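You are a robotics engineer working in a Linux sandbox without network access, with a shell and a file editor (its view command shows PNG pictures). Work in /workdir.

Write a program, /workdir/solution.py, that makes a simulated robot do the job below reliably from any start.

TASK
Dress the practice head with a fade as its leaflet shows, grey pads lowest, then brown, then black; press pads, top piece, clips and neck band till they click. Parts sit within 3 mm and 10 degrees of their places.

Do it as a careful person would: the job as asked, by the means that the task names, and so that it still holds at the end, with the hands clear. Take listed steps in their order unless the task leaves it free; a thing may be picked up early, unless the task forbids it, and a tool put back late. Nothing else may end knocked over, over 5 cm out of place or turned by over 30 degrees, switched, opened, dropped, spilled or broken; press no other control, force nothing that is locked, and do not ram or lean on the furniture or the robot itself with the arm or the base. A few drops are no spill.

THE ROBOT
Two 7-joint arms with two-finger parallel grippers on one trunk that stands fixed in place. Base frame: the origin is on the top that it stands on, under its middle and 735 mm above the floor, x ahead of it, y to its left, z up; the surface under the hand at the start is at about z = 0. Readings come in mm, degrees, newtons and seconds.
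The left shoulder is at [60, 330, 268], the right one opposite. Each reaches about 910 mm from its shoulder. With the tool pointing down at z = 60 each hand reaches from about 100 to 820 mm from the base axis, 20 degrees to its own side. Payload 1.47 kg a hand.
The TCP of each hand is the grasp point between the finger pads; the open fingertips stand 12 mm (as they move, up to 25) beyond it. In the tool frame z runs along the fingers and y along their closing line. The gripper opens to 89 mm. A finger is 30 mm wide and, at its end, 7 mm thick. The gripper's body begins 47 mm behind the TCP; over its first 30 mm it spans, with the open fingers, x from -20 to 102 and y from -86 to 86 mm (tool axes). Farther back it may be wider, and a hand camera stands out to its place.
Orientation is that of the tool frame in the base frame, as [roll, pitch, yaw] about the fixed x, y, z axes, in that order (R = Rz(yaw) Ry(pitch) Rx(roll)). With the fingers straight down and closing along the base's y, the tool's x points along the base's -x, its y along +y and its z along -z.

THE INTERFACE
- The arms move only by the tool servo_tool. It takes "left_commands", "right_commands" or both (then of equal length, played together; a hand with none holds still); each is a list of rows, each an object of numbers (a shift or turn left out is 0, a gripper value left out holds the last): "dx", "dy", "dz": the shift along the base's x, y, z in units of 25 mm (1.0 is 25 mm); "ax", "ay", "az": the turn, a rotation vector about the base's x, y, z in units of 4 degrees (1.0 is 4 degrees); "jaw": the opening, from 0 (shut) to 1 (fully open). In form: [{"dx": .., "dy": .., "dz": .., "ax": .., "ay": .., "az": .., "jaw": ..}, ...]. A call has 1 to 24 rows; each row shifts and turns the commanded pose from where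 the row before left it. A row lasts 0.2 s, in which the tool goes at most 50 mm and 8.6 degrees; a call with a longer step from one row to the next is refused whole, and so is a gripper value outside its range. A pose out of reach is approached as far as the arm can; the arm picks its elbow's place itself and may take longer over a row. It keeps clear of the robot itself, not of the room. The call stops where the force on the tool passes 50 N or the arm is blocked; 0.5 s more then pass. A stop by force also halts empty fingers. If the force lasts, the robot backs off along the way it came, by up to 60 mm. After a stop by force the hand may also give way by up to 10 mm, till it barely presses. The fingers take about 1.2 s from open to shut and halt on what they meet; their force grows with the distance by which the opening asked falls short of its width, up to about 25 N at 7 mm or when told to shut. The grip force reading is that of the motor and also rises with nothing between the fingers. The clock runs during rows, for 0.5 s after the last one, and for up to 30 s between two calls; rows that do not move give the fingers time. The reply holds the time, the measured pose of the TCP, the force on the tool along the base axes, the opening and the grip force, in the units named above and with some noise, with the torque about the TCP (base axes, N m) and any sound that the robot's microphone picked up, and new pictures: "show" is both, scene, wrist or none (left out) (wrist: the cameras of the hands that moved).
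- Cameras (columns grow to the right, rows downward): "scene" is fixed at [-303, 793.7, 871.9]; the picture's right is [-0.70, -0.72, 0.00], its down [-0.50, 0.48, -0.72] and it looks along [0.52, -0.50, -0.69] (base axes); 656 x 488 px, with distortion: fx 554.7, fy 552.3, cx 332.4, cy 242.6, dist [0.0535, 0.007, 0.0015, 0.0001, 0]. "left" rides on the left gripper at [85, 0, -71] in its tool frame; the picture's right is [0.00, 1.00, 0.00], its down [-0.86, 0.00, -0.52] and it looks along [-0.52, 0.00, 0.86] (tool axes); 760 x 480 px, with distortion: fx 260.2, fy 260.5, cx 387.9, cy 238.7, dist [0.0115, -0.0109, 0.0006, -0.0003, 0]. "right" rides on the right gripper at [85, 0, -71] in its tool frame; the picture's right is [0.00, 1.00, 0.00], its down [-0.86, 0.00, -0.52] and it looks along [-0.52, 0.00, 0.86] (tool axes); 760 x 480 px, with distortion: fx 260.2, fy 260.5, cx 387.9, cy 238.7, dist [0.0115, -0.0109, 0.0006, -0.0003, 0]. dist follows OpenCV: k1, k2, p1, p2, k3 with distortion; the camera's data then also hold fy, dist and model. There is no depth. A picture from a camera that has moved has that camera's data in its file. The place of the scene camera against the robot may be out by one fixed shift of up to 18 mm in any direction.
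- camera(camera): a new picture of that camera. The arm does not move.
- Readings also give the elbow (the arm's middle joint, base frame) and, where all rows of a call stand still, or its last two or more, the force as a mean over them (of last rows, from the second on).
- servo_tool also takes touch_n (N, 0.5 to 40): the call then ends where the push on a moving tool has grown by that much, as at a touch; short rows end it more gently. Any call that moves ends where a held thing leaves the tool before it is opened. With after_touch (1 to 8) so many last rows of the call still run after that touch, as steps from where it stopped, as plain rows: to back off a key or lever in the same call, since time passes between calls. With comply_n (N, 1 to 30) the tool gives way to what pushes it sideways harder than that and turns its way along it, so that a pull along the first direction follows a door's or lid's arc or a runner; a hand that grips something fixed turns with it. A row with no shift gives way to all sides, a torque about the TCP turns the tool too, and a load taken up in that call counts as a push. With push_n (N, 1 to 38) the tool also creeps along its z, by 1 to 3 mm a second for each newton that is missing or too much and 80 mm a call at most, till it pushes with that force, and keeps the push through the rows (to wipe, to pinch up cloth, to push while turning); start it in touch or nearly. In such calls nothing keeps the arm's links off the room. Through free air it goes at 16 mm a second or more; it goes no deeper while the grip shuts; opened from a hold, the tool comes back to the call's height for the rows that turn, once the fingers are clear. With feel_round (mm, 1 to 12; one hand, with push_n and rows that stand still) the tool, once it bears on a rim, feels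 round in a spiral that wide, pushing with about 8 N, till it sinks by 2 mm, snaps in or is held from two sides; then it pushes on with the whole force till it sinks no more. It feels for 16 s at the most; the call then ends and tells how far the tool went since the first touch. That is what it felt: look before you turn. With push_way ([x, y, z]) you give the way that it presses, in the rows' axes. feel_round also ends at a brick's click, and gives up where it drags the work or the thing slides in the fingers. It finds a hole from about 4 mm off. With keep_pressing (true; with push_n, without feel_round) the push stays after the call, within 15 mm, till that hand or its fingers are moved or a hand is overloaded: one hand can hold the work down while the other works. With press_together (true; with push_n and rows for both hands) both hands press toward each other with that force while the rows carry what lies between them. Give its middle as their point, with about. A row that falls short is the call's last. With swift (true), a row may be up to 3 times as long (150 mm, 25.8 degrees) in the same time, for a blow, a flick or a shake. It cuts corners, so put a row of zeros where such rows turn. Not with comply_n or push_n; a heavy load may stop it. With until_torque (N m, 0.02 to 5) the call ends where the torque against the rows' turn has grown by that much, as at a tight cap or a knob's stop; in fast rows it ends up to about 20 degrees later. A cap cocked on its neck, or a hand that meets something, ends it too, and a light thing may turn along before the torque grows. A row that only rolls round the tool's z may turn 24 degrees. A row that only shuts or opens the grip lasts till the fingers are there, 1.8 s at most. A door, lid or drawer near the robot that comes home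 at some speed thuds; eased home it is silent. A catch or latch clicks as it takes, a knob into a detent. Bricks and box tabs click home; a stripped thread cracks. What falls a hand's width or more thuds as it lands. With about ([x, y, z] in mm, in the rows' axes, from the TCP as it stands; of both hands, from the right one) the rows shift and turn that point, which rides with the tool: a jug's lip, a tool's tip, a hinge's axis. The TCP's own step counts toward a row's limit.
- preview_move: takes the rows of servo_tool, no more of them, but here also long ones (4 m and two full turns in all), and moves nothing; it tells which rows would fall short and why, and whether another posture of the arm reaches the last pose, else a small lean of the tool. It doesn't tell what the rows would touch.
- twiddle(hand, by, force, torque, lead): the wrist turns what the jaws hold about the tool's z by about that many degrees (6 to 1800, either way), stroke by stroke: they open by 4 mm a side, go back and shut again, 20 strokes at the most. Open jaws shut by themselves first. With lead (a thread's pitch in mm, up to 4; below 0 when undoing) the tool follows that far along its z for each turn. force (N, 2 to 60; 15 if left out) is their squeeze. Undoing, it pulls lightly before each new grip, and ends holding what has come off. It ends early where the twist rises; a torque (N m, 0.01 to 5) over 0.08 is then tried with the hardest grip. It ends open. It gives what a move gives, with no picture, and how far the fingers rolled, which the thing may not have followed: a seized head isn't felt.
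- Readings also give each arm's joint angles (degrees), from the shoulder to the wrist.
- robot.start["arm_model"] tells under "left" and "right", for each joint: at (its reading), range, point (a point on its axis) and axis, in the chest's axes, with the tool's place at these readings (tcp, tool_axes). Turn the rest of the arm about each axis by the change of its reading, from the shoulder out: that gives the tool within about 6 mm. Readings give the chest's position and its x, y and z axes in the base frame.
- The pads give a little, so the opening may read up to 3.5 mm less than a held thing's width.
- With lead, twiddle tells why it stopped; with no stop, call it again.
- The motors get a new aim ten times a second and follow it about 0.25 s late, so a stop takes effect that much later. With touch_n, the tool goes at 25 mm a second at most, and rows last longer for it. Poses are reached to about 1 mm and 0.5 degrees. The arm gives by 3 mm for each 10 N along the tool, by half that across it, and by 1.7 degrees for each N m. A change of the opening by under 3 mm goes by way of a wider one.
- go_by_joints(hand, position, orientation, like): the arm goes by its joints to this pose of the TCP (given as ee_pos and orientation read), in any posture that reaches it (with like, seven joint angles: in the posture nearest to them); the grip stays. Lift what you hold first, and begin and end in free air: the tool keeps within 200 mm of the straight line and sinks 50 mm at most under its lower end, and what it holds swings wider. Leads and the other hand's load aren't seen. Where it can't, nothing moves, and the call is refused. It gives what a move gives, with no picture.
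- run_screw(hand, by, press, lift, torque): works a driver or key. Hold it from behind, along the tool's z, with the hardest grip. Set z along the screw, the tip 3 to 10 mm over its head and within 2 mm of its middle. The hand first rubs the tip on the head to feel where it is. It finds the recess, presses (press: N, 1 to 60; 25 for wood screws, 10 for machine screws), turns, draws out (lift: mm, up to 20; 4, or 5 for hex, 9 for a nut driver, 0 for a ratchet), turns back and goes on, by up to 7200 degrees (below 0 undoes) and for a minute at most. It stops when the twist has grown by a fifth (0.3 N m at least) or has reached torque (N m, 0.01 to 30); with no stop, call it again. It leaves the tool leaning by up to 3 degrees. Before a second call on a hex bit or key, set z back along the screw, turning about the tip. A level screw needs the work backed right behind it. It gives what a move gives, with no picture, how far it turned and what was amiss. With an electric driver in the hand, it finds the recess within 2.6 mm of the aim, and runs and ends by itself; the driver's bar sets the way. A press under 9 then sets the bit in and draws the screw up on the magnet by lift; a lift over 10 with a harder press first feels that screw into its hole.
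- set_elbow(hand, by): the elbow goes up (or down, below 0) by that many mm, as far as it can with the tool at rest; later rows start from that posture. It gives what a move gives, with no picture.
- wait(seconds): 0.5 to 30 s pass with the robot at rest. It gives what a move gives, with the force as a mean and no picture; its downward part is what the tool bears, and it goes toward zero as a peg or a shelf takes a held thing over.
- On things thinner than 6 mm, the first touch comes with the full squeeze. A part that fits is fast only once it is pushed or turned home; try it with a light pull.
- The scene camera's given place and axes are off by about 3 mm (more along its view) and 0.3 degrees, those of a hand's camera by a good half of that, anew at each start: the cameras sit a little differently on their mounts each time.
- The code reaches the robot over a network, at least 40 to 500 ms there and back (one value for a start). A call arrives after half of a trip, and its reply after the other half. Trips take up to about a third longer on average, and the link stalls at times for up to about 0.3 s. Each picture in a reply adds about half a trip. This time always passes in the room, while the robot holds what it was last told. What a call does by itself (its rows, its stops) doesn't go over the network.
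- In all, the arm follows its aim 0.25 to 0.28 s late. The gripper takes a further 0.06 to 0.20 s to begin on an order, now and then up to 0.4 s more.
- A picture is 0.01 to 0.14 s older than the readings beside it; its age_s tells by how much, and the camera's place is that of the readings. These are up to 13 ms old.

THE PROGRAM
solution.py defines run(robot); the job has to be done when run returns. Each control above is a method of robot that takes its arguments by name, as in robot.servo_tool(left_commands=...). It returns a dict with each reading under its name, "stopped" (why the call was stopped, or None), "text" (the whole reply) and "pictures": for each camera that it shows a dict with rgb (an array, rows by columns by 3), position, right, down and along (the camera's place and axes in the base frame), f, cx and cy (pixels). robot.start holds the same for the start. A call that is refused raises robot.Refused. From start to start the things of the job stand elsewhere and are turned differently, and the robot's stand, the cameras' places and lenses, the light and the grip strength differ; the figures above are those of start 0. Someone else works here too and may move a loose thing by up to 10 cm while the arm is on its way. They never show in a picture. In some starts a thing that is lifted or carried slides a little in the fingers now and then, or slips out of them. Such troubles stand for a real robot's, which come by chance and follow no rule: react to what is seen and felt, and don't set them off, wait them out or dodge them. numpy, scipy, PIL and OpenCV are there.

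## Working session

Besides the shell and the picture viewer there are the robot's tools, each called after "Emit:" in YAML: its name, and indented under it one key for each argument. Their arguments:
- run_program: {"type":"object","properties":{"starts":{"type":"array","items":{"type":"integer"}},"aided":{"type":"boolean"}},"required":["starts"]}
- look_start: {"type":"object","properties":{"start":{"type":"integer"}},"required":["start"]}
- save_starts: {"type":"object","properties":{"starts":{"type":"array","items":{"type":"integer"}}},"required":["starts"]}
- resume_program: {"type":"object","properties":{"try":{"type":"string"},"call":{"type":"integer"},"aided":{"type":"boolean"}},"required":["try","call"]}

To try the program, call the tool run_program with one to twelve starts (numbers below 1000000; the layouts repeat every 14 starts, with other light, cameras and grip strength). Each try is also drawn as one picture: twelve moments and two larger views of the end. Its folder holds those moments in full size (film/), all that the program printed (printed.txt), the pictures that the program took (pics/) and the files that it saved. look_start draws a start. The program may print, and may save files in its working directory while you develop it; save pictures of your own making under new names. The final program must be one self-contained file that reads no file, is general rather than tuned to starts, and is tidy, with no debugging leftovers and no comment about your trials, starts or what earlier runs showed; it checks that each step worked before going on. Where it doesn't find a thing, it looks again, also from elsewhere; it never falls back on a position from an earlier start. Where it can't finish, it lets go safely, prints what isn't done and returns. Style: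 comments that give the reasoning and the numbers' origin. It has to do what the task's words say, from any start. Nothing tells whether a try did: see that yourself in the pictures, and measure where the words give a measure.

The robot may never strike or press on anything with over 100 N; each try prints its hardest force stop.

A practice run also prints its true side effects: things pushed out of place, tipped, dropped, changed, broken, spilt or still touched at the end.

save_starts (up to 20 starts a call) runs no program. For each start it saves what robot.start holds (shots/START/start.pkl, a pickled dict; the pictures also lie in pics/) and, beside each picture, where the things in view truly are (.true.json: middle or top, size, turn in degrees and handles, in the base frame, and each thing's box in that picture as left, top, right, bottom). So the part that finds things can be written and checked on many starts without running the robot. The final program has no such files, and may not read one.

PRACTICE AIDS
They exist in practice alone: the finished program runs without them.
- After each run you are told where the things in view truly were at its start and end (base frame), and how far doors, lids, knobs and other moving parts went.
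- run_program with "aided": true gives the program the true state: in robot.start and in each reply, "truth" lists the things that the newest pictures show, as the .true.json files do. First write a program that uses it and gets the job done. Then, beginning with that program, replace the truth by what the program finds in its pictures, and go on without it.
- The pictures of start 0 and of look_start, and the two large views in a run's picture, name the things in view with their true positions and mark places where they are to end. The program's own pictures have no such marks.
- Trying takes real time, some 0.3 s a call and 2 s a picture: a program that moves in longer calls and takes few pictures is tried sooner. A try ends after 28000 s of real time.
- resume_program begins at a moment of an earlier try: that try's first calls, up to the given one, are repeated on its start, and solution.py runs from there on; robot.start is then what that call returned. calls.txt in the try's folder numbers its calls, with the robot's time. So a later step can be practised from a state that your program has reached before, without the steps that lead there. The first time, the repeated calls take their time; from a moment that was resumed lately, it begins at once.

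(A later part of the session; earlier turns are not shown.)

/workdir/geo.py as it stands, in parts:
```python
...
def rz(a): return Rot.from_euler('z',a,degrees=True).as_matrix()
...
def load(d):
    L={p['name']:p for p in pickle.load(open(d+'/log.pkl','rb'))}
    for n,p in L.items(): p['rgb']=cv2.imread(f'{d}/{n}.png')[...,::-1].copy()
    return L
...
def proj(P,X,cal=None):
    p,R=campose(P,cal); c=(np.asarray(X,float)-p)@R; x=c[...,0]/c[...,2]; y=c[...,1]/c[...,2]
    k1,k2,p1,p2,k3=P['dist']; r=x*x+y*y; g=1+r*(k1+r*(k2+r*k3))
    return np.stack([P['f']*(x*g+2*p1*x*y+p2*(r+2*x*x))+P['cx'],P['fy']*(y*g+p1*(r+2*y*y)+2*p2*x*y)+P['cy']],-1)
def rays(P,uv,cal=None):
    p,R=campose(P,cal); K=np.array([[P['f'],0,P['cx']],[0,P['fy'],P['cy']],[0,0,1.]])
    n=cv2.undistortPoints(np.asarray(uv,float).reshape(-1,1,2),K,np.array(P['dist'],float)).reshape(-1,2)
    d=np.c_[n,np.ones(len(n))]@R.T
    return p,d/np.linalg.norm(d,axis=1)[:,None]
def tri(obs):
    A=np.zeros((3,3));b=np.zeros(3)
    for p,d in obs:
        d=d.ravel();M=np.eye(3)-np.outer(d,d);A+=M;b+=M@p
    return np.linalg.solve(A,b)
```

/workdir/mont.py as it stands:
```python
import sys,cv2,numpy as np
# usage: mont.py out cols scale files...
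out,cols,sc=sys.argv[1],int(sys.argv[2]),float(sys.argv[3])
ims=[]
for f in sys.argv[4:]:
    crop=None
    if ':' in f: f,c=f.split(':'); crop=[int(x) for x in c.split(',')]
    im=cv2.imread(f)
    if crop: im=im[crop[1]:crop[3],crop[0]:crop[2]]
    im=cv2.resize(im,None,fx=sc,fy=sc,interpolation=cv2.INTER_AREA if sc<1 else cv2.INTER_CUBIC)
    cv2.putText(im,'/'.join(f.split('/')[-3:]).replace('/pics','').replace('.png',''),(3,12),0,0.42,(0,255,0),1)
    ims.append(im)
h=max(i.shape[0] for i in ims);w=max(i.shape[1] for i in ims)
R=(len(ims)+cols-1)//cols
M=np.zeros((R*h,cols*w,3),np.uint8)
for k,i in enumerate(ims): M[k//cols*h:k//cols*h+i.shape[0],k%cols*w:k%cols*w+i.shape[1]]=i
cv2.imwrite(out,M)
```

```bash
cd /workdir && cat headfit0.py fit0.py
```

```text
from geo import *
from scipy.ndimage import map_coordinates,gaussian_filter1d
import sys
L=load('runs/002_start0')
V=[L[f'head_{i}'] for i in range(9)]
for P in V:
    f=P['rgb'].astype(float); P['feat']=(f[...,0]-f[...,2])/(f[...,0]+f[...,2]+10); P['lin']=(f[...,0]-f[...,2])/100;P['blue']=f[...,2]
# params
names='cx cy cz yaw tilt R e0 e1 e2 et az h w'.split()
x0=np.array([375.3,144.2,133.5,0,65,88,-23,3,30,66,37,6,5]+[0]*6,float)
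def frame(x,el,az):
    return rz(x[3])@ry(x[4])@rz(-az)@ry(el-90)
def studs(x):
    out=[]
    for el,az in [(x[6+i],j*x[10]) for i in range(3) for j in (-1,0,1)]+[(x[9],0)]:
        F=frame(x,el,az); out.append(np.array([[a*x[12],b*x[12],z] for z in (x[5]-.3,x[5]+x[11]) for a,b in((1,1),(1,-1),(-1,-1),(-1,1))])@F.T+x[:3])
    return np.array(out)
def rim(x,P,th):
    p,R=campose(P,x[13:]); d=x[:3]-p; D=np.linalg.norm(d); d=d/D; a=np.cross(d,[0,1,.1]);a/=np.linalg.norm(a);b=np.cross(d,a)
    return x[:3]-d*x[5]**2/D+x[5]*np.sqrt(1-(x[5]/D)**2)*(np.outer(np.cos(th),a)+np.outer(np.sin(th),b))
def edge(img,uv,n,Lr,sign):
    t=np.arange(-Lr,Lr+.01,.25); q=uv[:,None]+n[:,None]*t[None,:,None]
    g=sign*gaussian_filter1d(map_coordinates(img,[q[...,1],q[...,0]],order=1),2,axis=1,order=1,mode='nearest')*4
    k=g.argmax(1); return t[k],g.max(1)*((k>0)&(k<len(t)-1))
x=x0.copy()
for it,Lr in enumerate((7,5,4,3,3,3)):
    O=[]
    for P in V:
        th=np.linspace(0,2*np.pi,150,endpoint=False); X=rim(x,P,th); uv=proj(P,X,x[13:]); n=uv-uv.mean(0); n/=np.linalg.norm(n,axis=1)[:,None]
        H=(X-x[:3])@(rz(x[3])@ry(x[4]))/x[5]
        t,g=edge(P['lin'],uv,n,Lr,-1); ok=(g>.08)&(abs(H[:,1])<.4)&(H[:,2]>0)&(H[:,0]<.3)|((g>.08)&(H[:,0]<-.6)&(H[:,2]>-.3))
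        o=[(th[ok],(uv+n*t[:,None])[ok],n[ok])]
        S=studs(x); rows=[]
        for k in range(10):
            u=proj(P,S[k],x[13:]); c=S[k].mean(0); nn=(c-x[:3]);v=P['position']-c
            if nn@v/np.linalg.norm(nn)/np.linalg.norm(v)<.45: continue
            hull=cv2.convexHull(u.astype(np.float32),returnPoints=False).ravel()
            for a,b in zip(hull,np.roll(hull,-1)):
                e=u[b]-u[a]; l=np.linalg.norm(e)
                if l<5: continue
                n=np.array([e[1],-e[0]])/l
                if n@(u[a]-u.mean(0))<0:n=-n
                for s in(.3,.5,.7):
                    q=u[a]+e*s; t,g=edge(P['lin'],q[None],n[None],min(Lr,5),1)
                    if g[0]>.06: rows.append([k,a,b,s,*(q+n*t[0]),*n])
        o.append(np.array(rows)); O.append(o)
    def res(x):
        S=studs(x); r=[]
        for P,((th,q,n),rows) in zip(V,O):
            r.append(((proj(P,rim(x,P,th),x[13:])-q)*n).sum(1))
            k,a,b=rows[:,:3].astype(int).T; X=S[k,a]+(S[k,b]-S[k,a])*rows[:,3:4]
            r.append(((proj(P,X,x[13:])-rows[:,4:6])*rows[:,6:]).sum(1))
        r.append(x[13:16]/2*.3); r.append(x[16:]/.2*.3)
        return np.concatenate(r)
    s=least_squares(res,x,loss='soft_l1',f_scale=.3); x=s.x; print(x,np.median(abs(s.fun)),len(s.fun))
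print(np.sqrt(np.diag(np.linalg.inv(s.jac.T@s.jac)))*.3)
ims=[]
for P in V[0],V[3]:
    im=cv2.resize(P['rgb'][...,::-1],None,fx=5,fy=5,interpolation=cv2.INTER_CUBIC)
    for u in np.r_[proj(P,studs(x).reshape(-1,3),x[13:]),proj(P,rim(x,P,np.linspace(0,6.3,150)),x[13:])]: cv2.circle(im,tuple(((u+.5)*5-.5).round().astype(int)),1,(0,0,255),-1)
    ims.append(im[550:1450,1500:2400])
cv2.imwrite('v/a.jpg',np.hstack(ims))
from geo import *
from scipy.ndimage import gaussian_filter1d
RH=88.
def sph(el,az,r):
    el,az=np.radians(el),np.radians(az)
    return np.stack(np.broadcast_arrays(r*np.cos(el)*np.sin(az),r*np.sin(el),r*np.cos(el)*np.cos(az)),-1)
def cells(G):
    return np.array([G[i:i+2,j:j+2].reshape(8,3) for i in range(G.shape[0]-1) for j in range(G.shape[1]-1)])
def pad(el,he,ha,t):
    G=sph(el+np.linspace(-he,he,5)[:,None,None],np.linspace(-ha,ha,7)[None,:,None],RH+np.array([0.3,t]))@rx(el).T-[0,0,RH]
    return cells(G)
def box(x0,x1,y0,y1,z0,z1): return np.array([[x,y,z] for x in(x0,x1) for y in(y0,y1) for z in(z0,z1)],float)
def outline(P,W,cal,step=2.):
    U=proj(P,W,cal); o=U.reshape(-1,2).min(0)-4; S=4; sz=((U.reshape(-1,2).max(0)+4-o)*S).astype(int)+1
    m=np.zeros(sz[::-1],np.uint8); E=[]
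    for k,u in enumerate(U):
        h=cv2.convexHull(u.astype(np.float32),returnPoints=False).ravel()
        cv2.fillConvexPoly(m,np.round((u[h]-o)*S).astype(np.int32),1); E.append(np.c_[np.full(len(h),k),h,np.roll(h,-1)])
    E=np.concatenate(E); e=U[E[:,0],E[:,2]]-U[E[:,0],E[:,1]]; l=np.linalg.norm(e,axis=1); c=np.round(l/step).astype(int)
    i=np.repeat(np.arange(len(E)),c); s=(np.arange(len(i))-np.repeat(np.cumsum(c)-c,c)+.5)/c[i]
    n=np.c_[e[i,1],-e[i,0]]/l[i,None]; uv=U[E[i,0],E[i,1]]+e[i]*s[:,None]
    q=np.round((uv+n*.45-o)*S).astype(int); ok=m[q[:,1],q[:,0]]==0
    return E[i[ok]],s[ok],uv[ok],n[ok]
def edges(P,uv,n,L):
    if 'f32' not in P: P['f32']=P['rgb'].astype(np.float32)
    t=np.arange(L+1,-L-1.01,-.25); q=(uv[:,None]+n[:,None]*t[None,:,None]).astype(np.float32)
    pr=cv2.remap(P['f32'],q[...,0],q[...,1],cv2.INTER_LINEAR)
    g=np.linalg.norm(gaussian_filter1d(pr,2.5,axis=1,order=1,mode='nearest'),axis=2)*4/np.linalg.norm(pr[:,:4].mean(1),axis=1)[:,None]
    pk=(g[:,1:-1]>=g[:,:-2])&(g[:,1:-1]>g[:,2:])&(g[:,1:-1]>np.maximum(.06,.3*g.max(1))[:,None])
    k=pk.argmax(1)+1
    return t[k],pk.any(1)
def fit(V,model,x,prior=lambda x:[],Ls=(8,6,4,3,3),cal=lambda x,P:x[-6:]):
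    for L in Ls:
        O=[];W=model(x)
        for P in V:
            for j,w in enumerate(W):
                if j!=P.get('obj',j): continue
                E,s,uv,n=outline(P,w,cal(x,P)); t,ok=edges(P,uv,n,L); O.append((P,j,E[ok],s[ok],(uv+n*t[:,None])[ok],n[ok]))
        def res(x):
            W=model(x)
            return np.concatenate([((proj(P,W[j][E[:,0],E[:,1]]*(1-s[:,None])+W[j][E[:,0],E[:,2]]*s[:,None],cal(x,P))-q)*n).sum(1) for P,j,E,s,q,n in O]+[prior(x)])
        r=least_squares(res,x,loss='cauchy',f_scale=L/5,max_nfev=12,diff_step=None);x=r.x
    print('med',np.median(abs(r.fun)))
    return x,O
def draw(O,W,calf,sz=460):
    ims=[]
    for P,j,E,s,q,n in O:
        _,_,uv,_=outline(P,W[j],calf(P)); c=(uv.min(0)+uv.max(0))/2; S=sz/(np.ptp(uv,axis=0).max()+20)
        M=np.array([[S,0,sz/2-c[0]*S],[0,S,sz/2-c[1]*S]]); im=cv2.warpAffine(P['rgb'][...,::-1].copy(),M,(sz,sz),flags=cv2.INTER_CUBIC); im=cv2.convertScaleAbs(im,alpha=1.6)
        for u in uv: cv2.circle(im,tuple(np.round(M@[*u,1]).astype(int)),1,(0,0,255),-1)
        for u in q: cv2.circle(im,tuple(np.round(M@[*u,1]).astype(int)),0,(0,255,0),-1)
        ims.append(im)
    while len(ims)%4: ims.append(ims[0]*0)
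    cv2.imwrite('v/a.jpg',np.vstack([np.hstack(ims[i:i+4]) for i in range(0,len(ims),4)]))
def put(W,p,R): return W@R.T+p
```

View /workdir/start0/pics/000_scene.png

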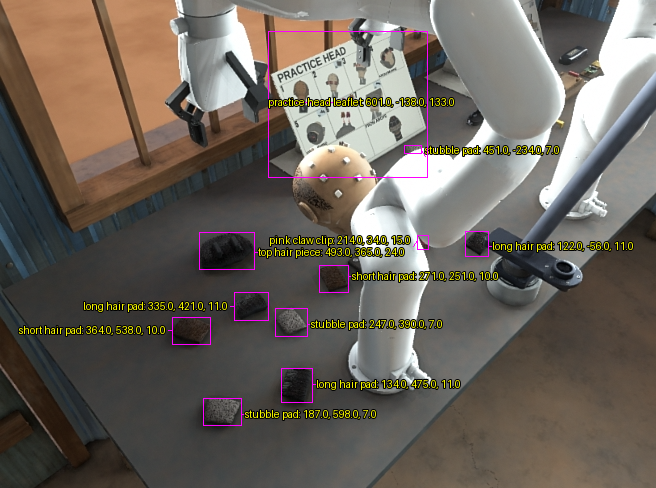

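```bash
cd /workdir && ls runs/002_start0 runs/004_start0 && cat src/e1.py && cat > t.py <<'E'
from geo import *
L=load('runs/002_start0')
ims=[]
for k,nm in [('top','top piece'),('orange','orange'),('band','band')]:
    for i in range(4):
        P=L[f'{k}_{i}']
        t=[t for t in P['truth'] if nm in t['name']][0]
        if i==0: print(t)
        c=proj(P,np.array(t['centre'],float)); d=np.linalg.norm(np.array(t['centre'])-P['position'])
        S=400/(max(t['size'])*1.35*260/d)
        M=np.array([[S,0,200-c[0]*S],[0,S,200-c[1]*S]]); im=cv2.warpAffine(P['rgb'][...,::-1].copy(),M,(400,400),flags=cv2.INTER_CUBIC)
        ims.append((255*(im/255.)**.6).astype(np.uint8))
cv2.imwrite('v/a.jpg',np.vstack([np.hstack(ims[i:i+4]) for i in range(0,12,4)]))
E
python t.py
```

```text
runs/002_start0:
band_0.png
band_1.png
band_2.png
band_3.png
black_0.png
black_1.png
black_2.png
black_3.png
brown_0.png
brown_1.png
brown_2.png
brown_3.png
calls.txt
film
film.png
grey_0.png
grey_1.png
grey_2.png
grey_3.png
head_0.png
head_1.png
head_2.png
head_3.png
head_4.png
head_5.png
head_6.png
head_7.png
head_8.png
leaf_0.png
leaf_1.png
leaf_10.png
leaf_11.png
leaf_2.png
leaf_3.png
leaf_4.png
leaf_5.png
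leaf_6.png
leaf_7.png
leaf_8.png
leaf_9.png
leaf_all.png
log.pkl
orange_0.png
orange_1.png
orange_2.png
orange_3.png
pics
printed.txt
solution.py
top_0.png
top_1.png
top_2.png
top_3.png

runs/004_start0:
calls.txt
film
film.png
g_after.png
g_down.png
g_held.png
g_over.png
g_pre.png
g_pressed.png
g_shut.png
log.pkl
pics
printed.txt
solution.py
under.png
under2.png
under2_l.png
under3.png
under3_l.png
under_l.png
def run(robot):
    b=Bot(robot); h='right'
    r=robot.camera(camera='right'); print(r.keys(), r['text'])
    R=ry(-23)@DOWN
    def lp(u,v): return np.array([505+192*v,-138+u,265*v])
    b.move(h,[380,-138,380],R)
    b.look(h,lp(0,.55),R,260,'leaf_all')
    k=0
    for v in (.75,.48,.25):
        for u in ((150,50,-50,-150) if k%8==0 else (-150,-50,50,150)):
            b.look(h,lp(u,v),R,145,f'leaf_{k}'); k+=1
    b.move(h,[380,-200,300],DOWN)
    for nm,t in (('band',[256,-229,28]),('orange',[351,-125,15]),('brown',[373,-22,10])):
        for j,(yaw,pit) in enumerate(((0,0),(0,31),(60,0),(60,-20))):
            b.look(h,t,rz(yaw)@ry(pit)@DOWN,170,f'{nm}_{j}')
        b.move(h,[340,-150,250],DOWN)
    h='left'
    for nm,t in (('top',[493,365,28]),('black',[335,421,11]),('grey',[247,390,7])):
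        for j,(yaw,pit) in enumerate(((0,0),(0,31),(-60,0),(-60,-20))):
            b.look(h,t,rz(yaw)@ry(pit)@DOWN,175,f'{nm}_{j}')
        b.move(h,[340,400,250],DOWN)
    b.move(h,[340,400,400],DOWN)
    t=[380,150,220]
    for j,(yaw,pit) in enumerate(((0,0),(0,31),(-60,0),(-90,0),(-130,0),(-170,0),(-90,31),(0,31),(50,0))):
        b.look(h,t,rz(yaw)@ry(pit)@DOWN,260,f'head_{j}')
    print(robot.preview_move(left_commands=[{'dx':30}])['text'])Traceback (most recent call last):
  File "/workdir/t.py", line 7, in <module>
    t=[t for t in P['truth'] if nm in t['name']][0]
      ~~~~~~~~~~~~~~~~~~~~~~~~~~~~~~~~~~~~~~~~~~^^^
IndexError: list index out of range
```

View /workdir/v/a.jpg

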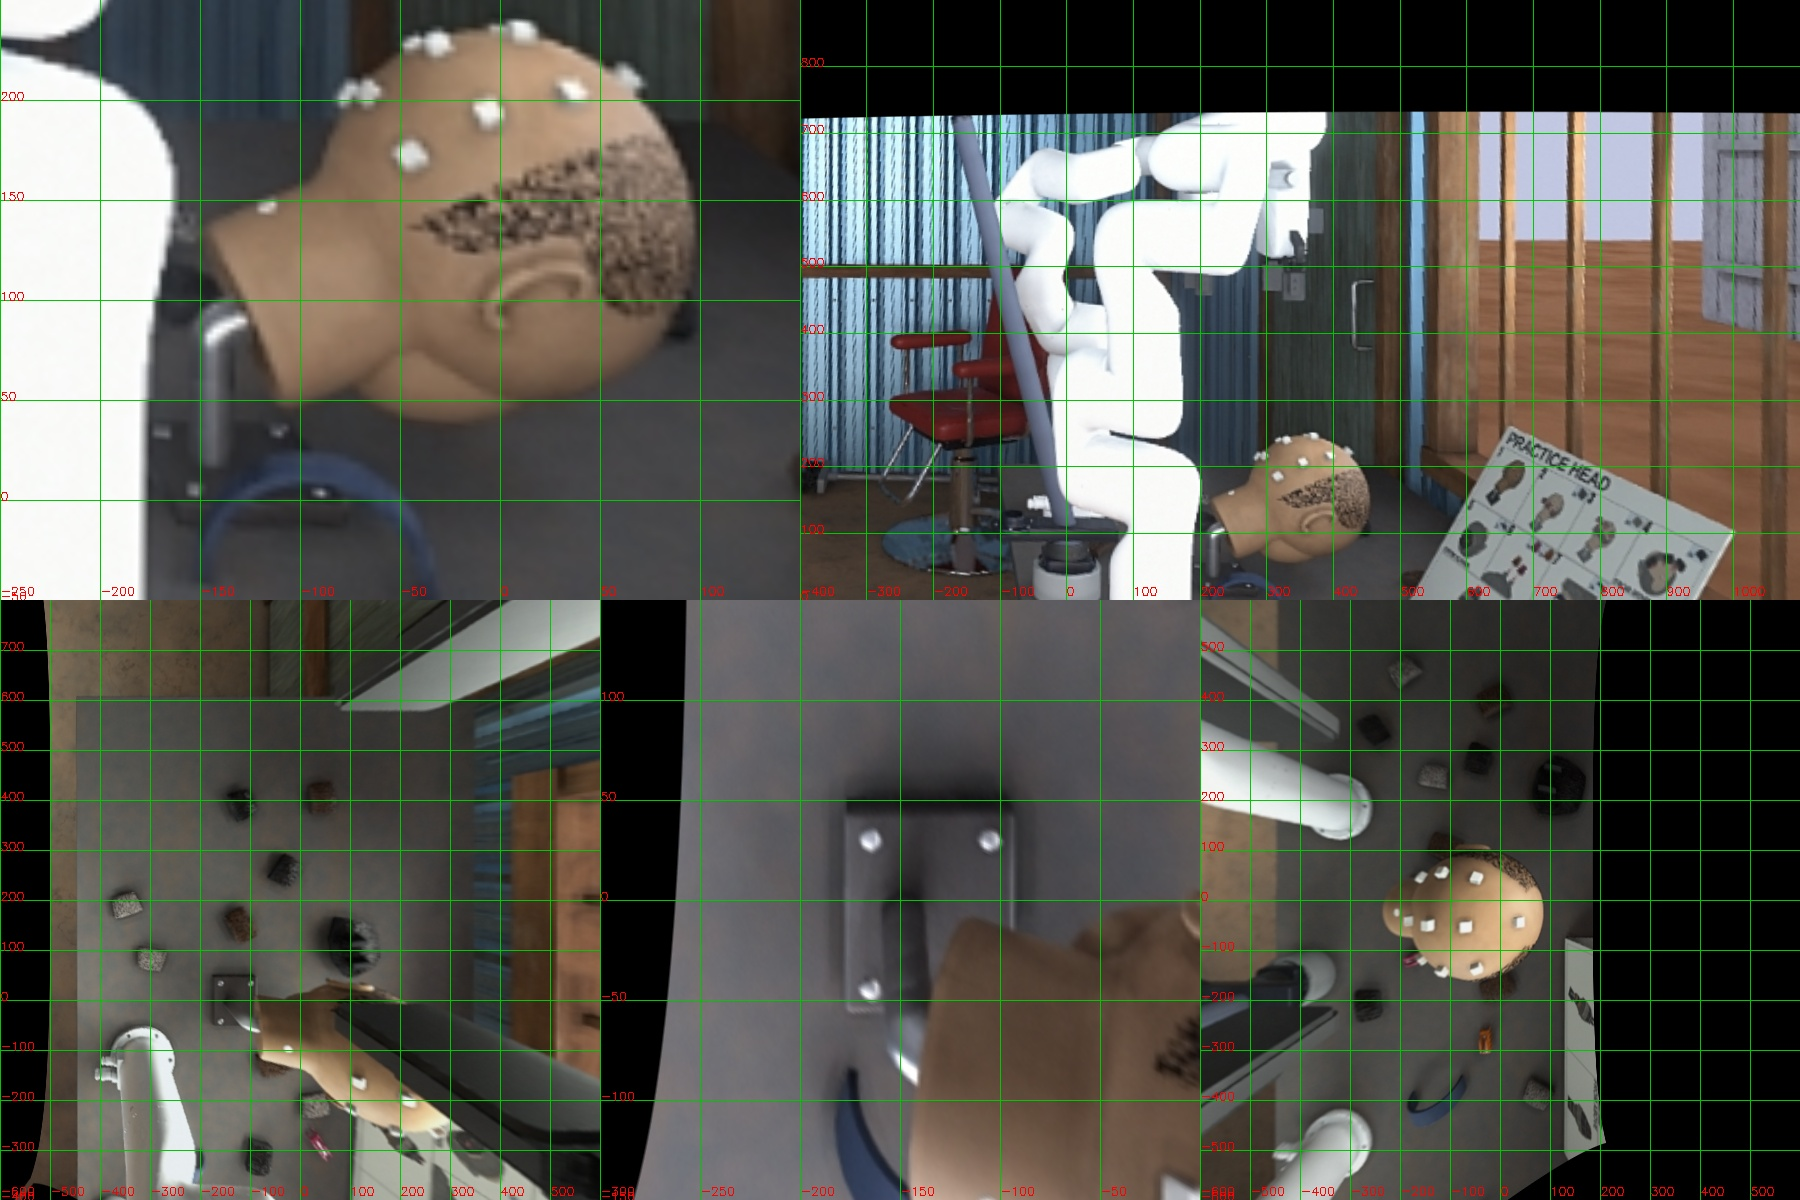

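```bash
cd /workdir && sed -i "s/'top piece'/'top hair'/" t.py && python t.py
```

```text
{'name': 'top hair piece', 'centre': [493.0, 365.0, 24.0], 'size': [129.0, 104.0, 56.0], 'yaw': -105.0, 'tilt': 6, 'foot_top_z': [-9.0, 57.0]}
{'name': 'orange claw clip', 'centre': [351.0, -125.0, 15.0], 'size': [17.0, 42.0, 29.0], 'yaw': 6.0, 'tilt': 0, 'foot_top_z': [0.0, 29.0]}
{'name': 'neck band', 'centre': [256.0, -229.0, 28.0], 'size': [106.0, 26.0, 57.0], 'yaw': 18.0, 'tilt': 0, 'foot_top_z': [0.0, 57.0]}
```

View /workdir/v/a.jpg

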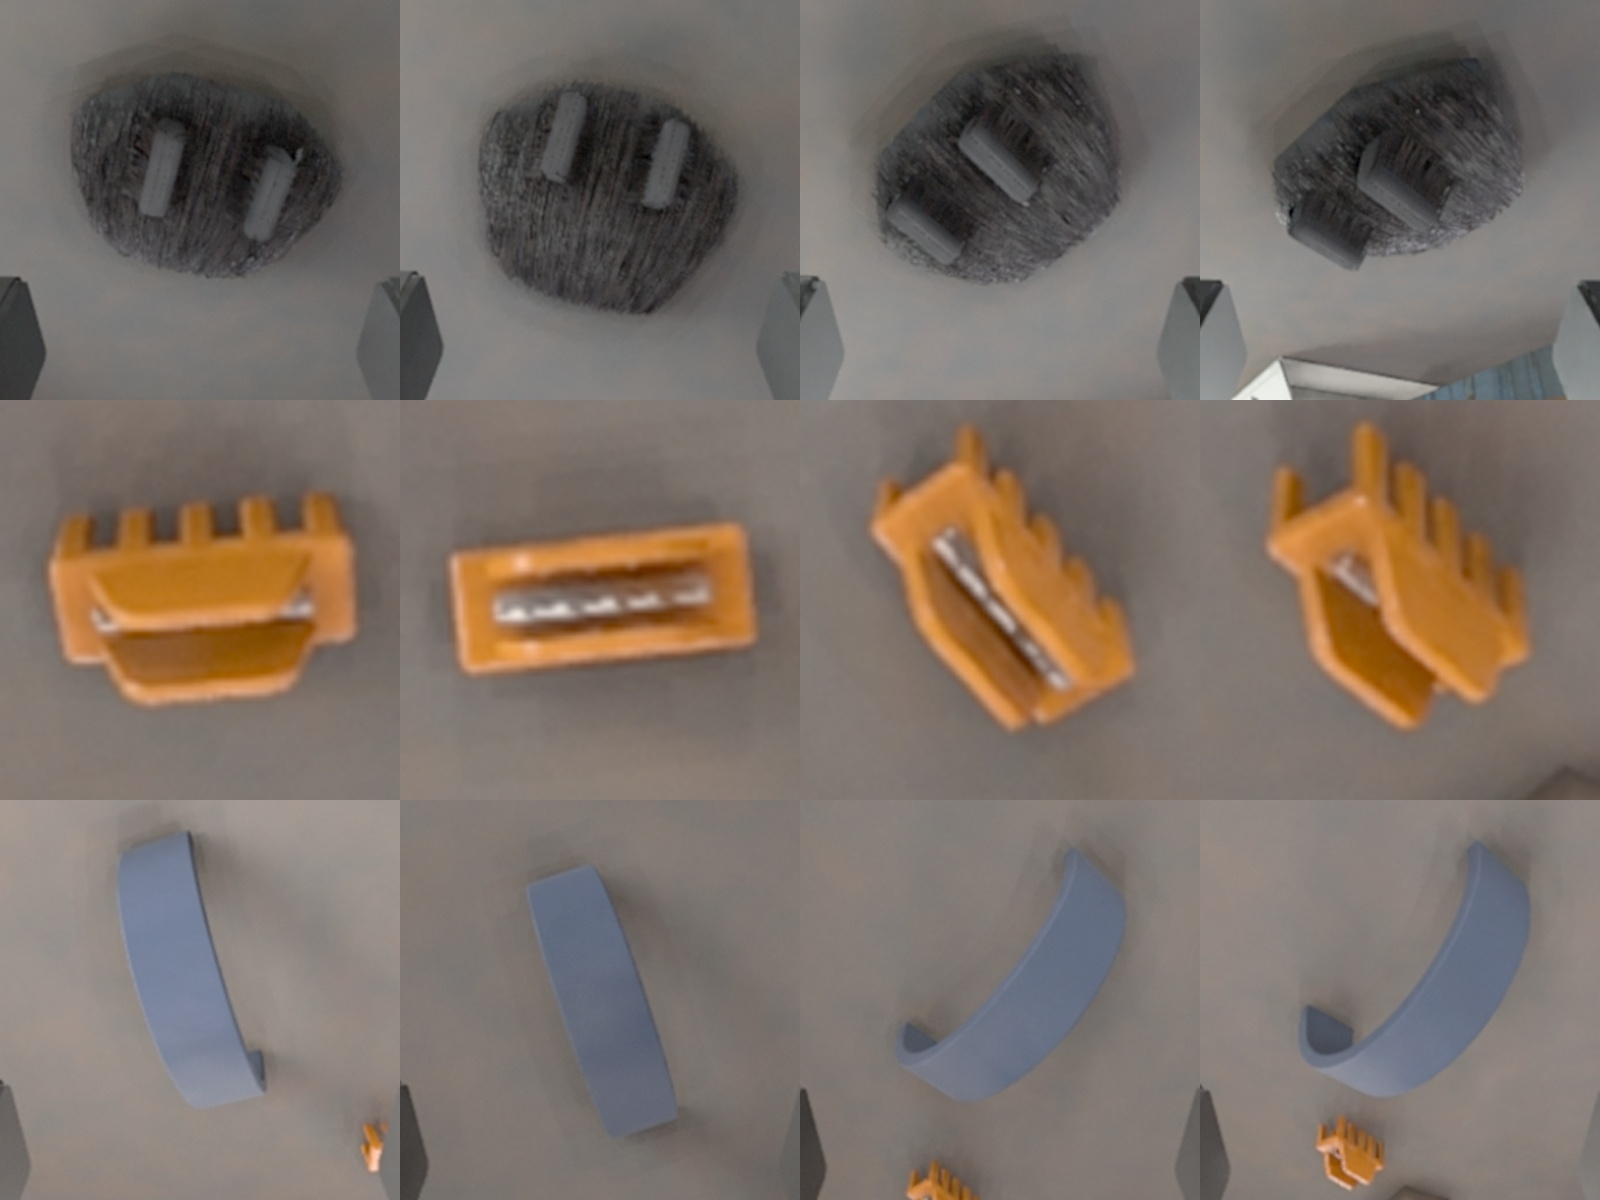

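```bash
cd /workdir && cat > t.py <<'E'
from geo import *
L=load('runs/002_start0')
ims=[]
for k,c0 in [('grey',[247,390,7]),('brown',[373,-22,10]),('black',[335,421,11])]:
    for i in range(4):
        P=L[f'{k}_{i}']
        t=min(P['truth'],key=lambda t:np.linalg.norm(np.subtract(t['centre'],c0)))
        if i==0: print(t)
        c=proj(P,np.array(t['centre'],float)); d=np.linalg.norm(np.array(t['centre'])-P['position'])
        S=360/(max(t['size'])*1.5*260/d)
        M=np.array([[S,0,180-c[0]*S],[0,S,180-c[1]*S]]); im=cv2.warpAffine(P['rgb'][...,::-1].copy(),M,(360,360),flags=cv2.INTER_CUBIC)
        ims.append((255*(im/255.)**.6).astype(np.uint8))
for n in ('g_shut','g_held','g_over','g_after'):
    im=cv2.imread(f'runs/004_start0/{n}.png')[150:390,270:510]; ims.append(cv2.resize((255*(im/255.)**.6).astype(np.uint8),(360,360),interpolation=cv2.INTER_CUBIC))
cv2.imwrite('v/a.jpg',np.vstack([np.hstack(ims[i:i+4]) for i in range(0,16,4)]))
E
python t.py
```

```text
{'name': 'stubble pad', 'centre': [247.0, 390.0, 7.0], 'size': [60.0, 43.0, 15.0], 'yaw': 170.0, 'tilt': 1, 'foot_top_z': [-1.0, 16.0]}
{'name': 'short hair pad', 'centre': [373.0, -22.0, 10.0], 'size': [64.0, 47.0, 20.0], 'yaw': -154.0, 'tilt': 0, 'foot_top_z': [0.0, 20.0]}
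{'name': 'long hair pad', 'centre': [335.0, 421.0, 11.0], 'size': [64.0, 49.0, 24.0], 'yaw': -106.0, 'tilt': 2, 'foot_top_z': [-1.0, 24.0]}
```

View /workdir/v/a.jpg

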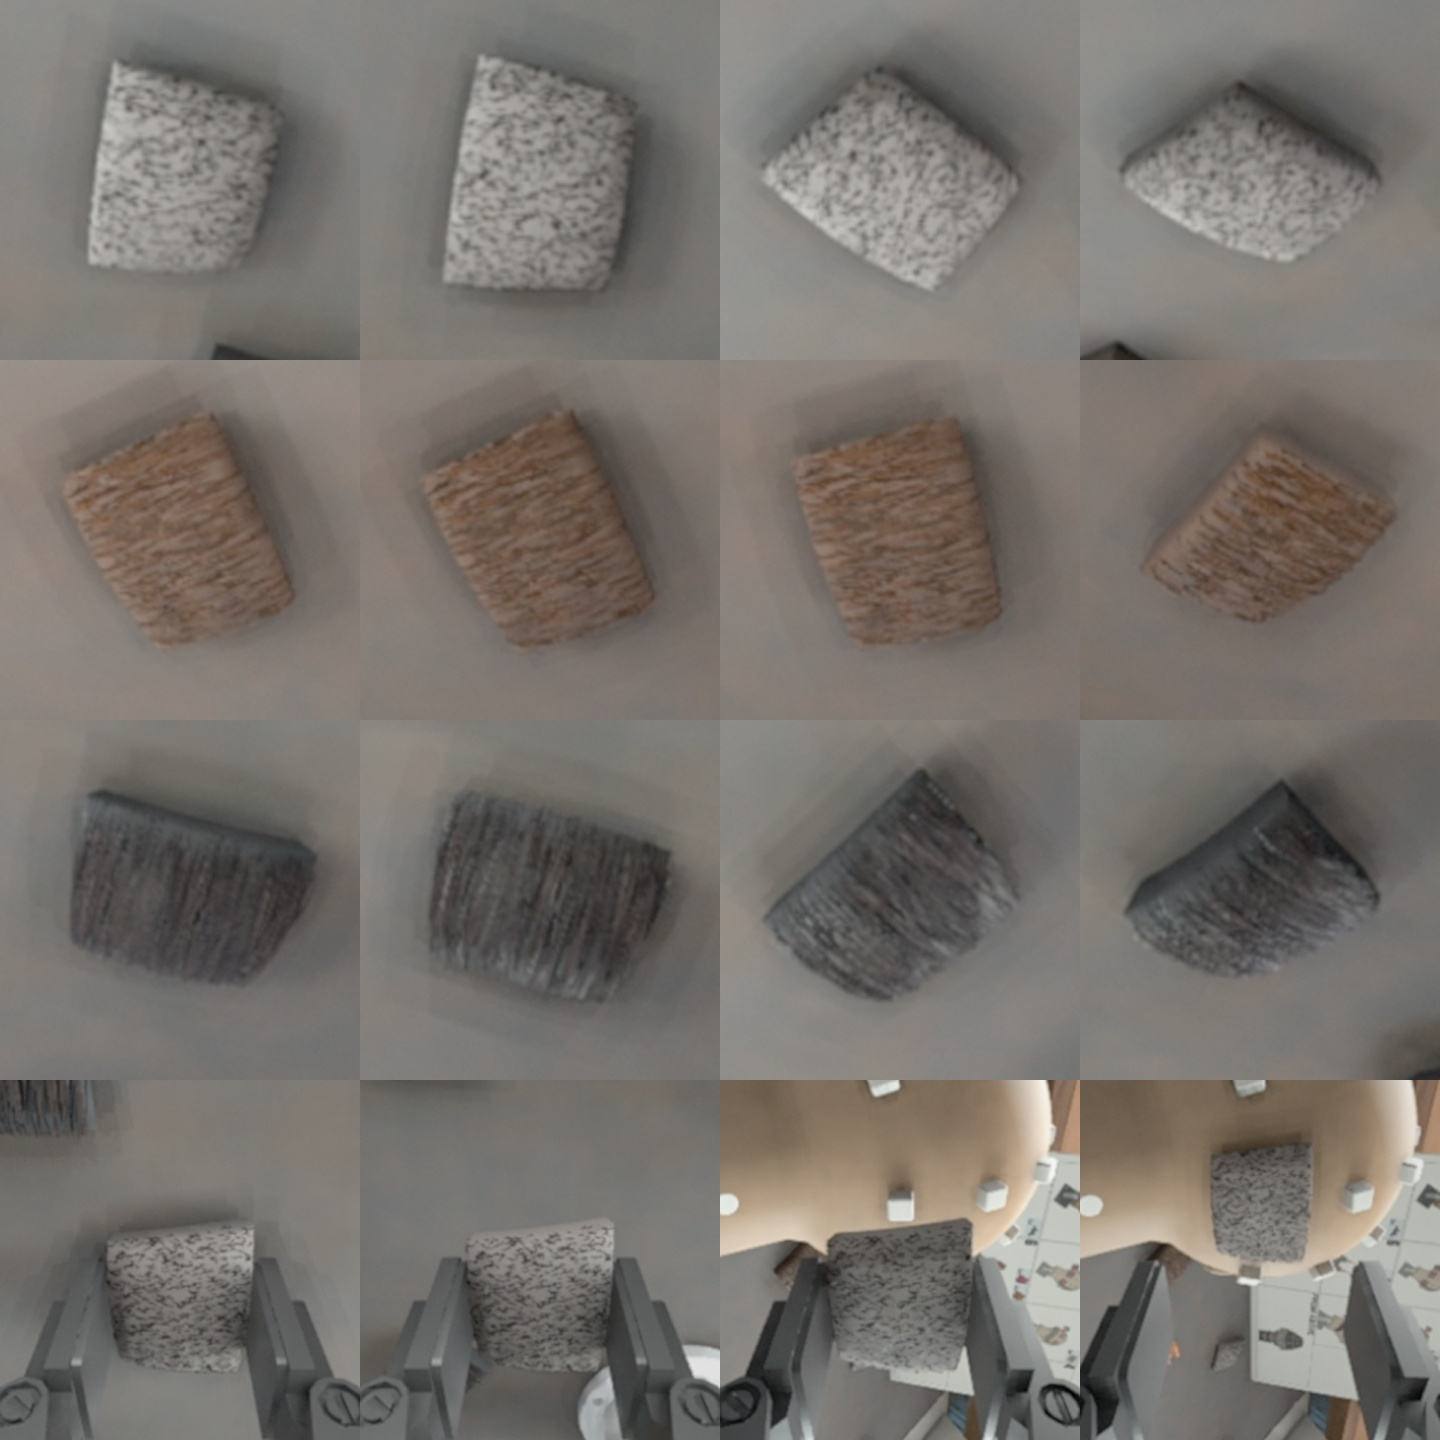

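```bash
cd /workdir && ls shots/1/pics && python mont.py v/a.jpg 3 0.85 shots/1/pics/*scene.png shots/1/pics/*right.png shots/1/pics/*left.png shots/5/pics/*scene.png shots/5/pics/*right.png shots/5/pics/*left.png && python - <<'E'
import pickle,numpy as np
H=pickle.load(open('heads.pkl','rb'))
for k in range(14):
    s=pickle.load(open(f'shots/{k}/start.pkl','rb'))
    print(k,s['left_ee_pos'],s['right_ee_pos'],len(H[k][1]),[ (t['centre'],t['yaw'],t['size']) for t in H[k][1] if 'leaf' in t['name']])
print(s['arm_model']['right']['range'])
E
```

```text
000_left.json
000_left.png
000_left.true.json
000_right.json
000_right.png
000_right.true.json
000_scene.json
000_scene.png
000_scene.true.json
0 [352.4, 400.0, 406.7] [391.5, 1.9, 383.7] 14 [([601.0, -138.0, 133.0], -90.0, [420.0, 193.0, 265.0])]
1 [68.5, 730.3, 458.7] [318.7, 34.0, 383.3] 16 [([581.0, 112.0, 133.0], -93.0, [420.0, 193.0, 265.0])]
2 [270.1, 283.7, 455.4] [320.4, 4.9, 494.1] 13 []
3 [393.2, 530.0, 481.6] [316.9, 47.9, 383.6] 12 []
4 [312.3, 236.2, 458.4] [316.8, -46.4, 479.3] 13 []
5 [320.4, -1.9, 470.2] [311.2, -379.9, 504.9] 13 []
6 [299.6, 442.3, 403.5] [320.3, 1.1, 460.4] 13 []
7 [316.9, 48.1, 383.5] [317.5, -229.2, 491.1] 13 []
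8 [299.0, 252.9, 431.7] [384.1, -76.7, 454.0] 14 [([584.0, -231.0, 133.0], -90.0, [420.0, 193.0, 265.0])]
9 [298.1, 253.7, 408.9] [320.5, 0.6, 486.8] 13 []
10 [361.1, 151.5, 464.0] [341.2, -192.1, 425.3] 14 [([601.0, -285.0, 133.0], -90.0, [420.0, 193.0, 265.0])]
11 [292.6, 260.2, 493.3] [318.5, -36.6, 484.5] 13 []
12 [303.2, 247.4, 431.6] [318.7, -32.6, 495.5] 13 []
13 [363.0, 451.6, 438.2] [314.2, 63.1, 421.1] 13 []
[[-175.0, 175.0], [-116.0, 118.0], [-175.0, 175.0], [-3.0, 181.0], [-175.0, 175.0], [-95.0, 178.0], [-175.0, 175.0]]
```

View /workdir/v/a.jpg

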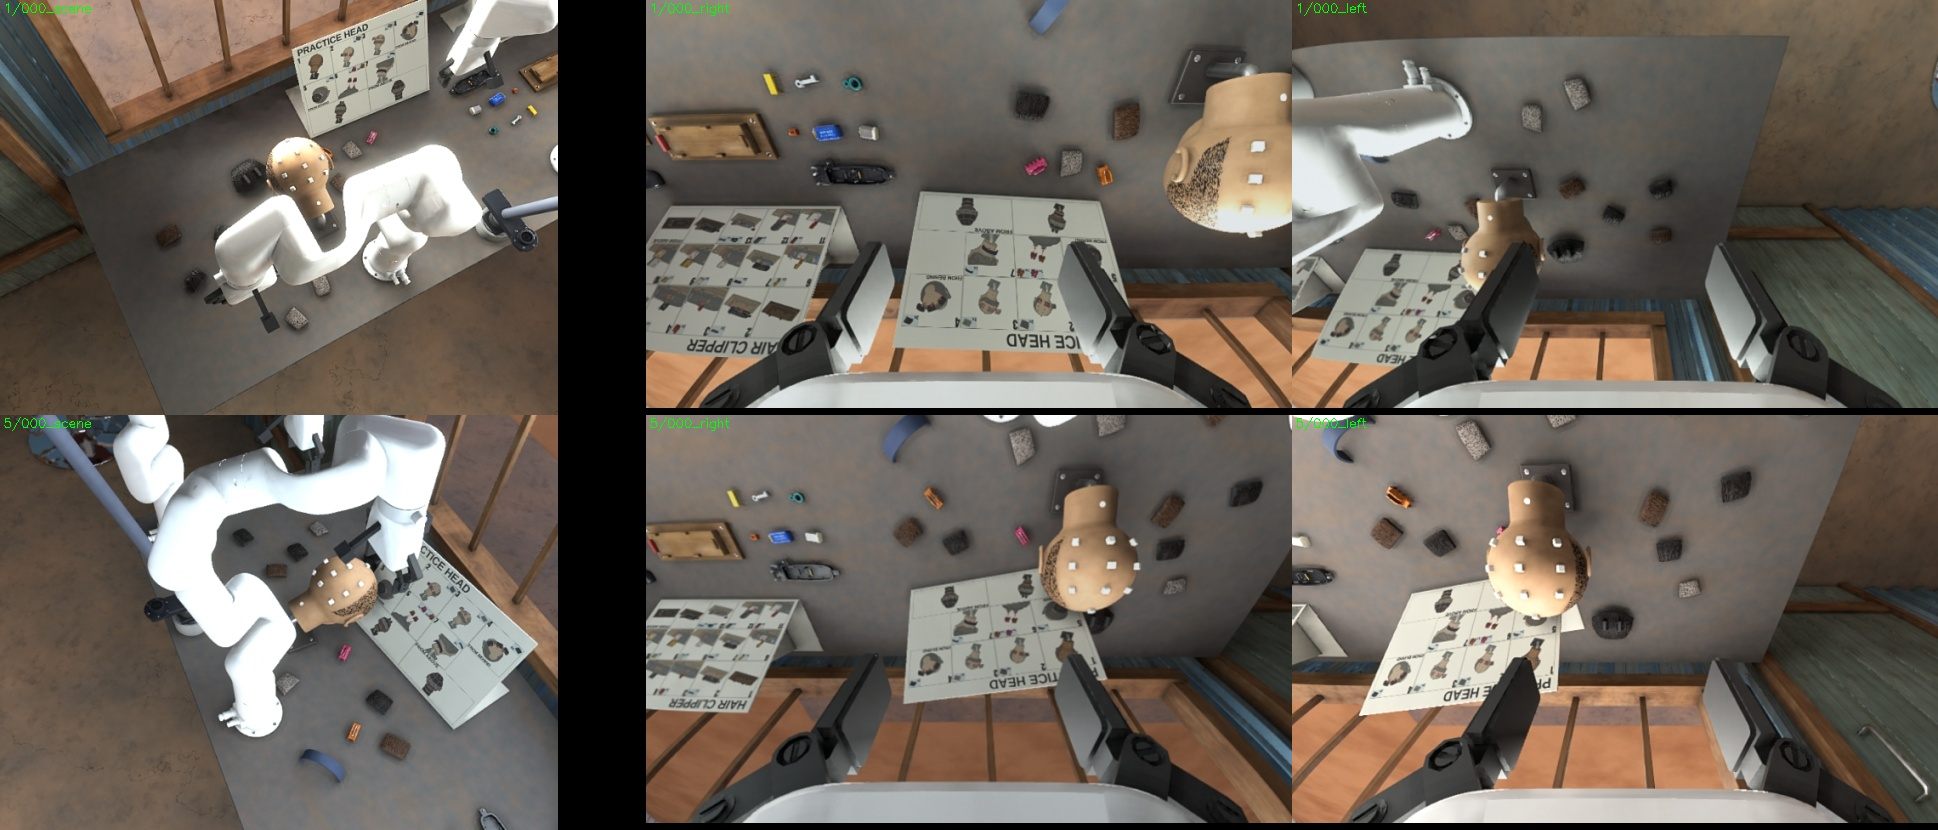

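```bash
cd /workdir && cat > t.py <<'E'
from geo import *
import pickle
s=pickle.load(open('shots/1/start.pkl','rb'))
P=s['pictures']
k=1/0.85
def o(c,x,y,off): return rays(P[c],[(x-off)*k,y*k])
print('top left',tri([o('scene',292,49,0),o('right',1135,350,646)]))
print('bot right',tri([o('scene',429,97,0),o('right',920,192,646)]))
print('bot left',tri([o('scene',312,137,0),o('right',1100,201,646)]))
p,d=o('right',892,347,646); print(p+d*(265-p[2])/d[0,2])
p,d=o('right',1135,350,646); print(p+d*(265-p[2])/d[0,2])
p,d=o('scene',283,91,0); print(p+d*(0-p[2])/d[0,2])
E
python t.py
```

```text
top left [651.98 308.18 258.7 ]
bot right [454.2  -84.85  21.65]
bot left [493.01 318.    17.83]
[[ 622.67 -103.92  265.  ]]
[[633.54 298.52 265.  ]]
[[693.48 313.7    0.  ]]
```

```bash
cd /workdir && cat > t.py <<'E'
from geo import *
L=load('runs/002_start0')
c0=np.array([493,365,24.])
def R(i,x,y):
    P=L[f'top_{i}']; c=proj(P,c0); d=np.linalg.norm(c0-P['position']); S=400/(129*1.35*260/d)
    return rays(P,[(x-400*i-200)/S+c[0],(y-200)/S+c[1]])
pts={'L back out':[(0,152,140),(1,560,92),(2,978,118),(3,1378,163)],
'L back in':[(0,184,143),(1,587,97),(2,959,139),(3,1357,182)],
'L front in':[(0,166,216),(1,568,181),(2,1025,200),(3,1422,232)],
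'L front out':[(0,138,212),(1,542,176),(2,1040,178),(3,1438,215)],
'L2 back':[(0,168,141),(1,573,94),(2,894,204),(3,1296,223)],
'L2 front':[(0,152,214),(1,555,178),(2,956,255),(3,1362,262)],
'R back':[(0,281,168),(1,680,119),(2,968,128),(3,1367,172)],
'R front':[(0,254,238),(1,655,207),(2,1032,189),(3,1430,223)],
}
for k,o in pts.items():
    ob=[R(*a) for a in o]; X=tri(ob); print(k,(X-[493,365,0])@rz(-105),[round(float(np.linalg.norm(np.cross(X-p,d[0]))),1) for p,d in ob])
for k,a in {'back R':(3,1477,60),'back mR':(3,1385,70),'back mL':(3,1305,120),'back L':(3,1274,168),'2 backR':(2,1080,57),'2 mR':(2,985,72),'2 mL':(2,910,125),'FL':(1,515,280),'FR':(1,650,314),'R':(1,738,190),'BL':(1,487,110)}.items():
    p,d=R(*a); print(k,[(p+d[0]*(z-p[2])/d[0,2]-[493,365,0])@rz(-105) for z in (0,8,16)])
E
python t.py; python mont.py v/a.jpg 3 1.3 runs/002_start0/leaf_{7,6,5,4,8,9}.png:170,60,610,400
```

```text
L back out [  9.27 -26.38  15.9 ] [18.1, 25.7, 26.3, 15.9]
L back in [  5.86 -30.14  26.93] [8.7, 15.2, 14.6, 8.4]
L front in [ 4.68  5.55 31.39] [8.5, 14.2, 14.2, 9.8]
L front out [ 8.06 10.25 20.44] [17.4, 23.7, 25.5, 16.2]
L2 back [ 20.04 -35.55  46.21] [2.5, 1.0, 0.8, 1.2]
L2 front [19.2  -4.04 48.7 ] [0.3, 0.6, 1.2, 0.7]
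R back [-21.25 -36.37  47.18] [2.7, 1.2, 1.1, 0.8]
R front [-20.55  -3.91  48.37] [0.7, 1.0, 1.6, 1.1]
back R [array([-57.02, -17.18,   0.  ]), array([-59.28, -21.83,   8.  ]), array([-61.54, -26.48,  16.  ])]
back mR [array([-29.8 , -38.27,   0.  ]), array([-33.66, -41.68,   8.  ]), array([-37.52, -45.09,  16.  ])]
back mL [array([ 11.72, -45.68,   0.  ]), array([  5.42, -48.65,   8.  ]), array([ -0.89, -51.62,  16.  ])]
back L [array([ 46.71, -39.19,   0.  ]), array([ 38.35, -42.54,   8.  ]), array([ 29.98, -45.89,  16.  ])]
2 backR [array([-62.45, -14.97,   0.  ]), array([-62.55, -17.24,   8.  ]), array([-62.65, -19.51,  16.  ])]
2 mR [array([-30.2 , -38.83,   0.  ]), array([-31.75, -40.03,   8.  ]), array([-33.31, -41.23,  16.  ])]
2 mL [array([ 10.71, -46.65,   0.  ]), array([  7.32, -47.5 ,   8.  ]), array([  3.93, -48.35,  16.  ])]
FL [array([29.97, 48.9 ,  0.  ]), array([28.85, 46.95,  8.  ]), array([27.73, 45.  , 16.  ])]
FR [array([-38.51,  47.82,   0.  ]), array([-36.94,  45.91,   8.  ]), array([-35.37,  44.  ,  16.  ])]
R [array([-64.64, -22.33,   0.  ]), array([-62.04, -21.48,   8.  ]), array([-59.45, -20.64,  16.  ])]
BL [array([ 65.05, -28.21,   0.  ]), array([ 62.56, -27.14,   8.  ]), array([ 60.06, -26.07,  16.  ])]
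```

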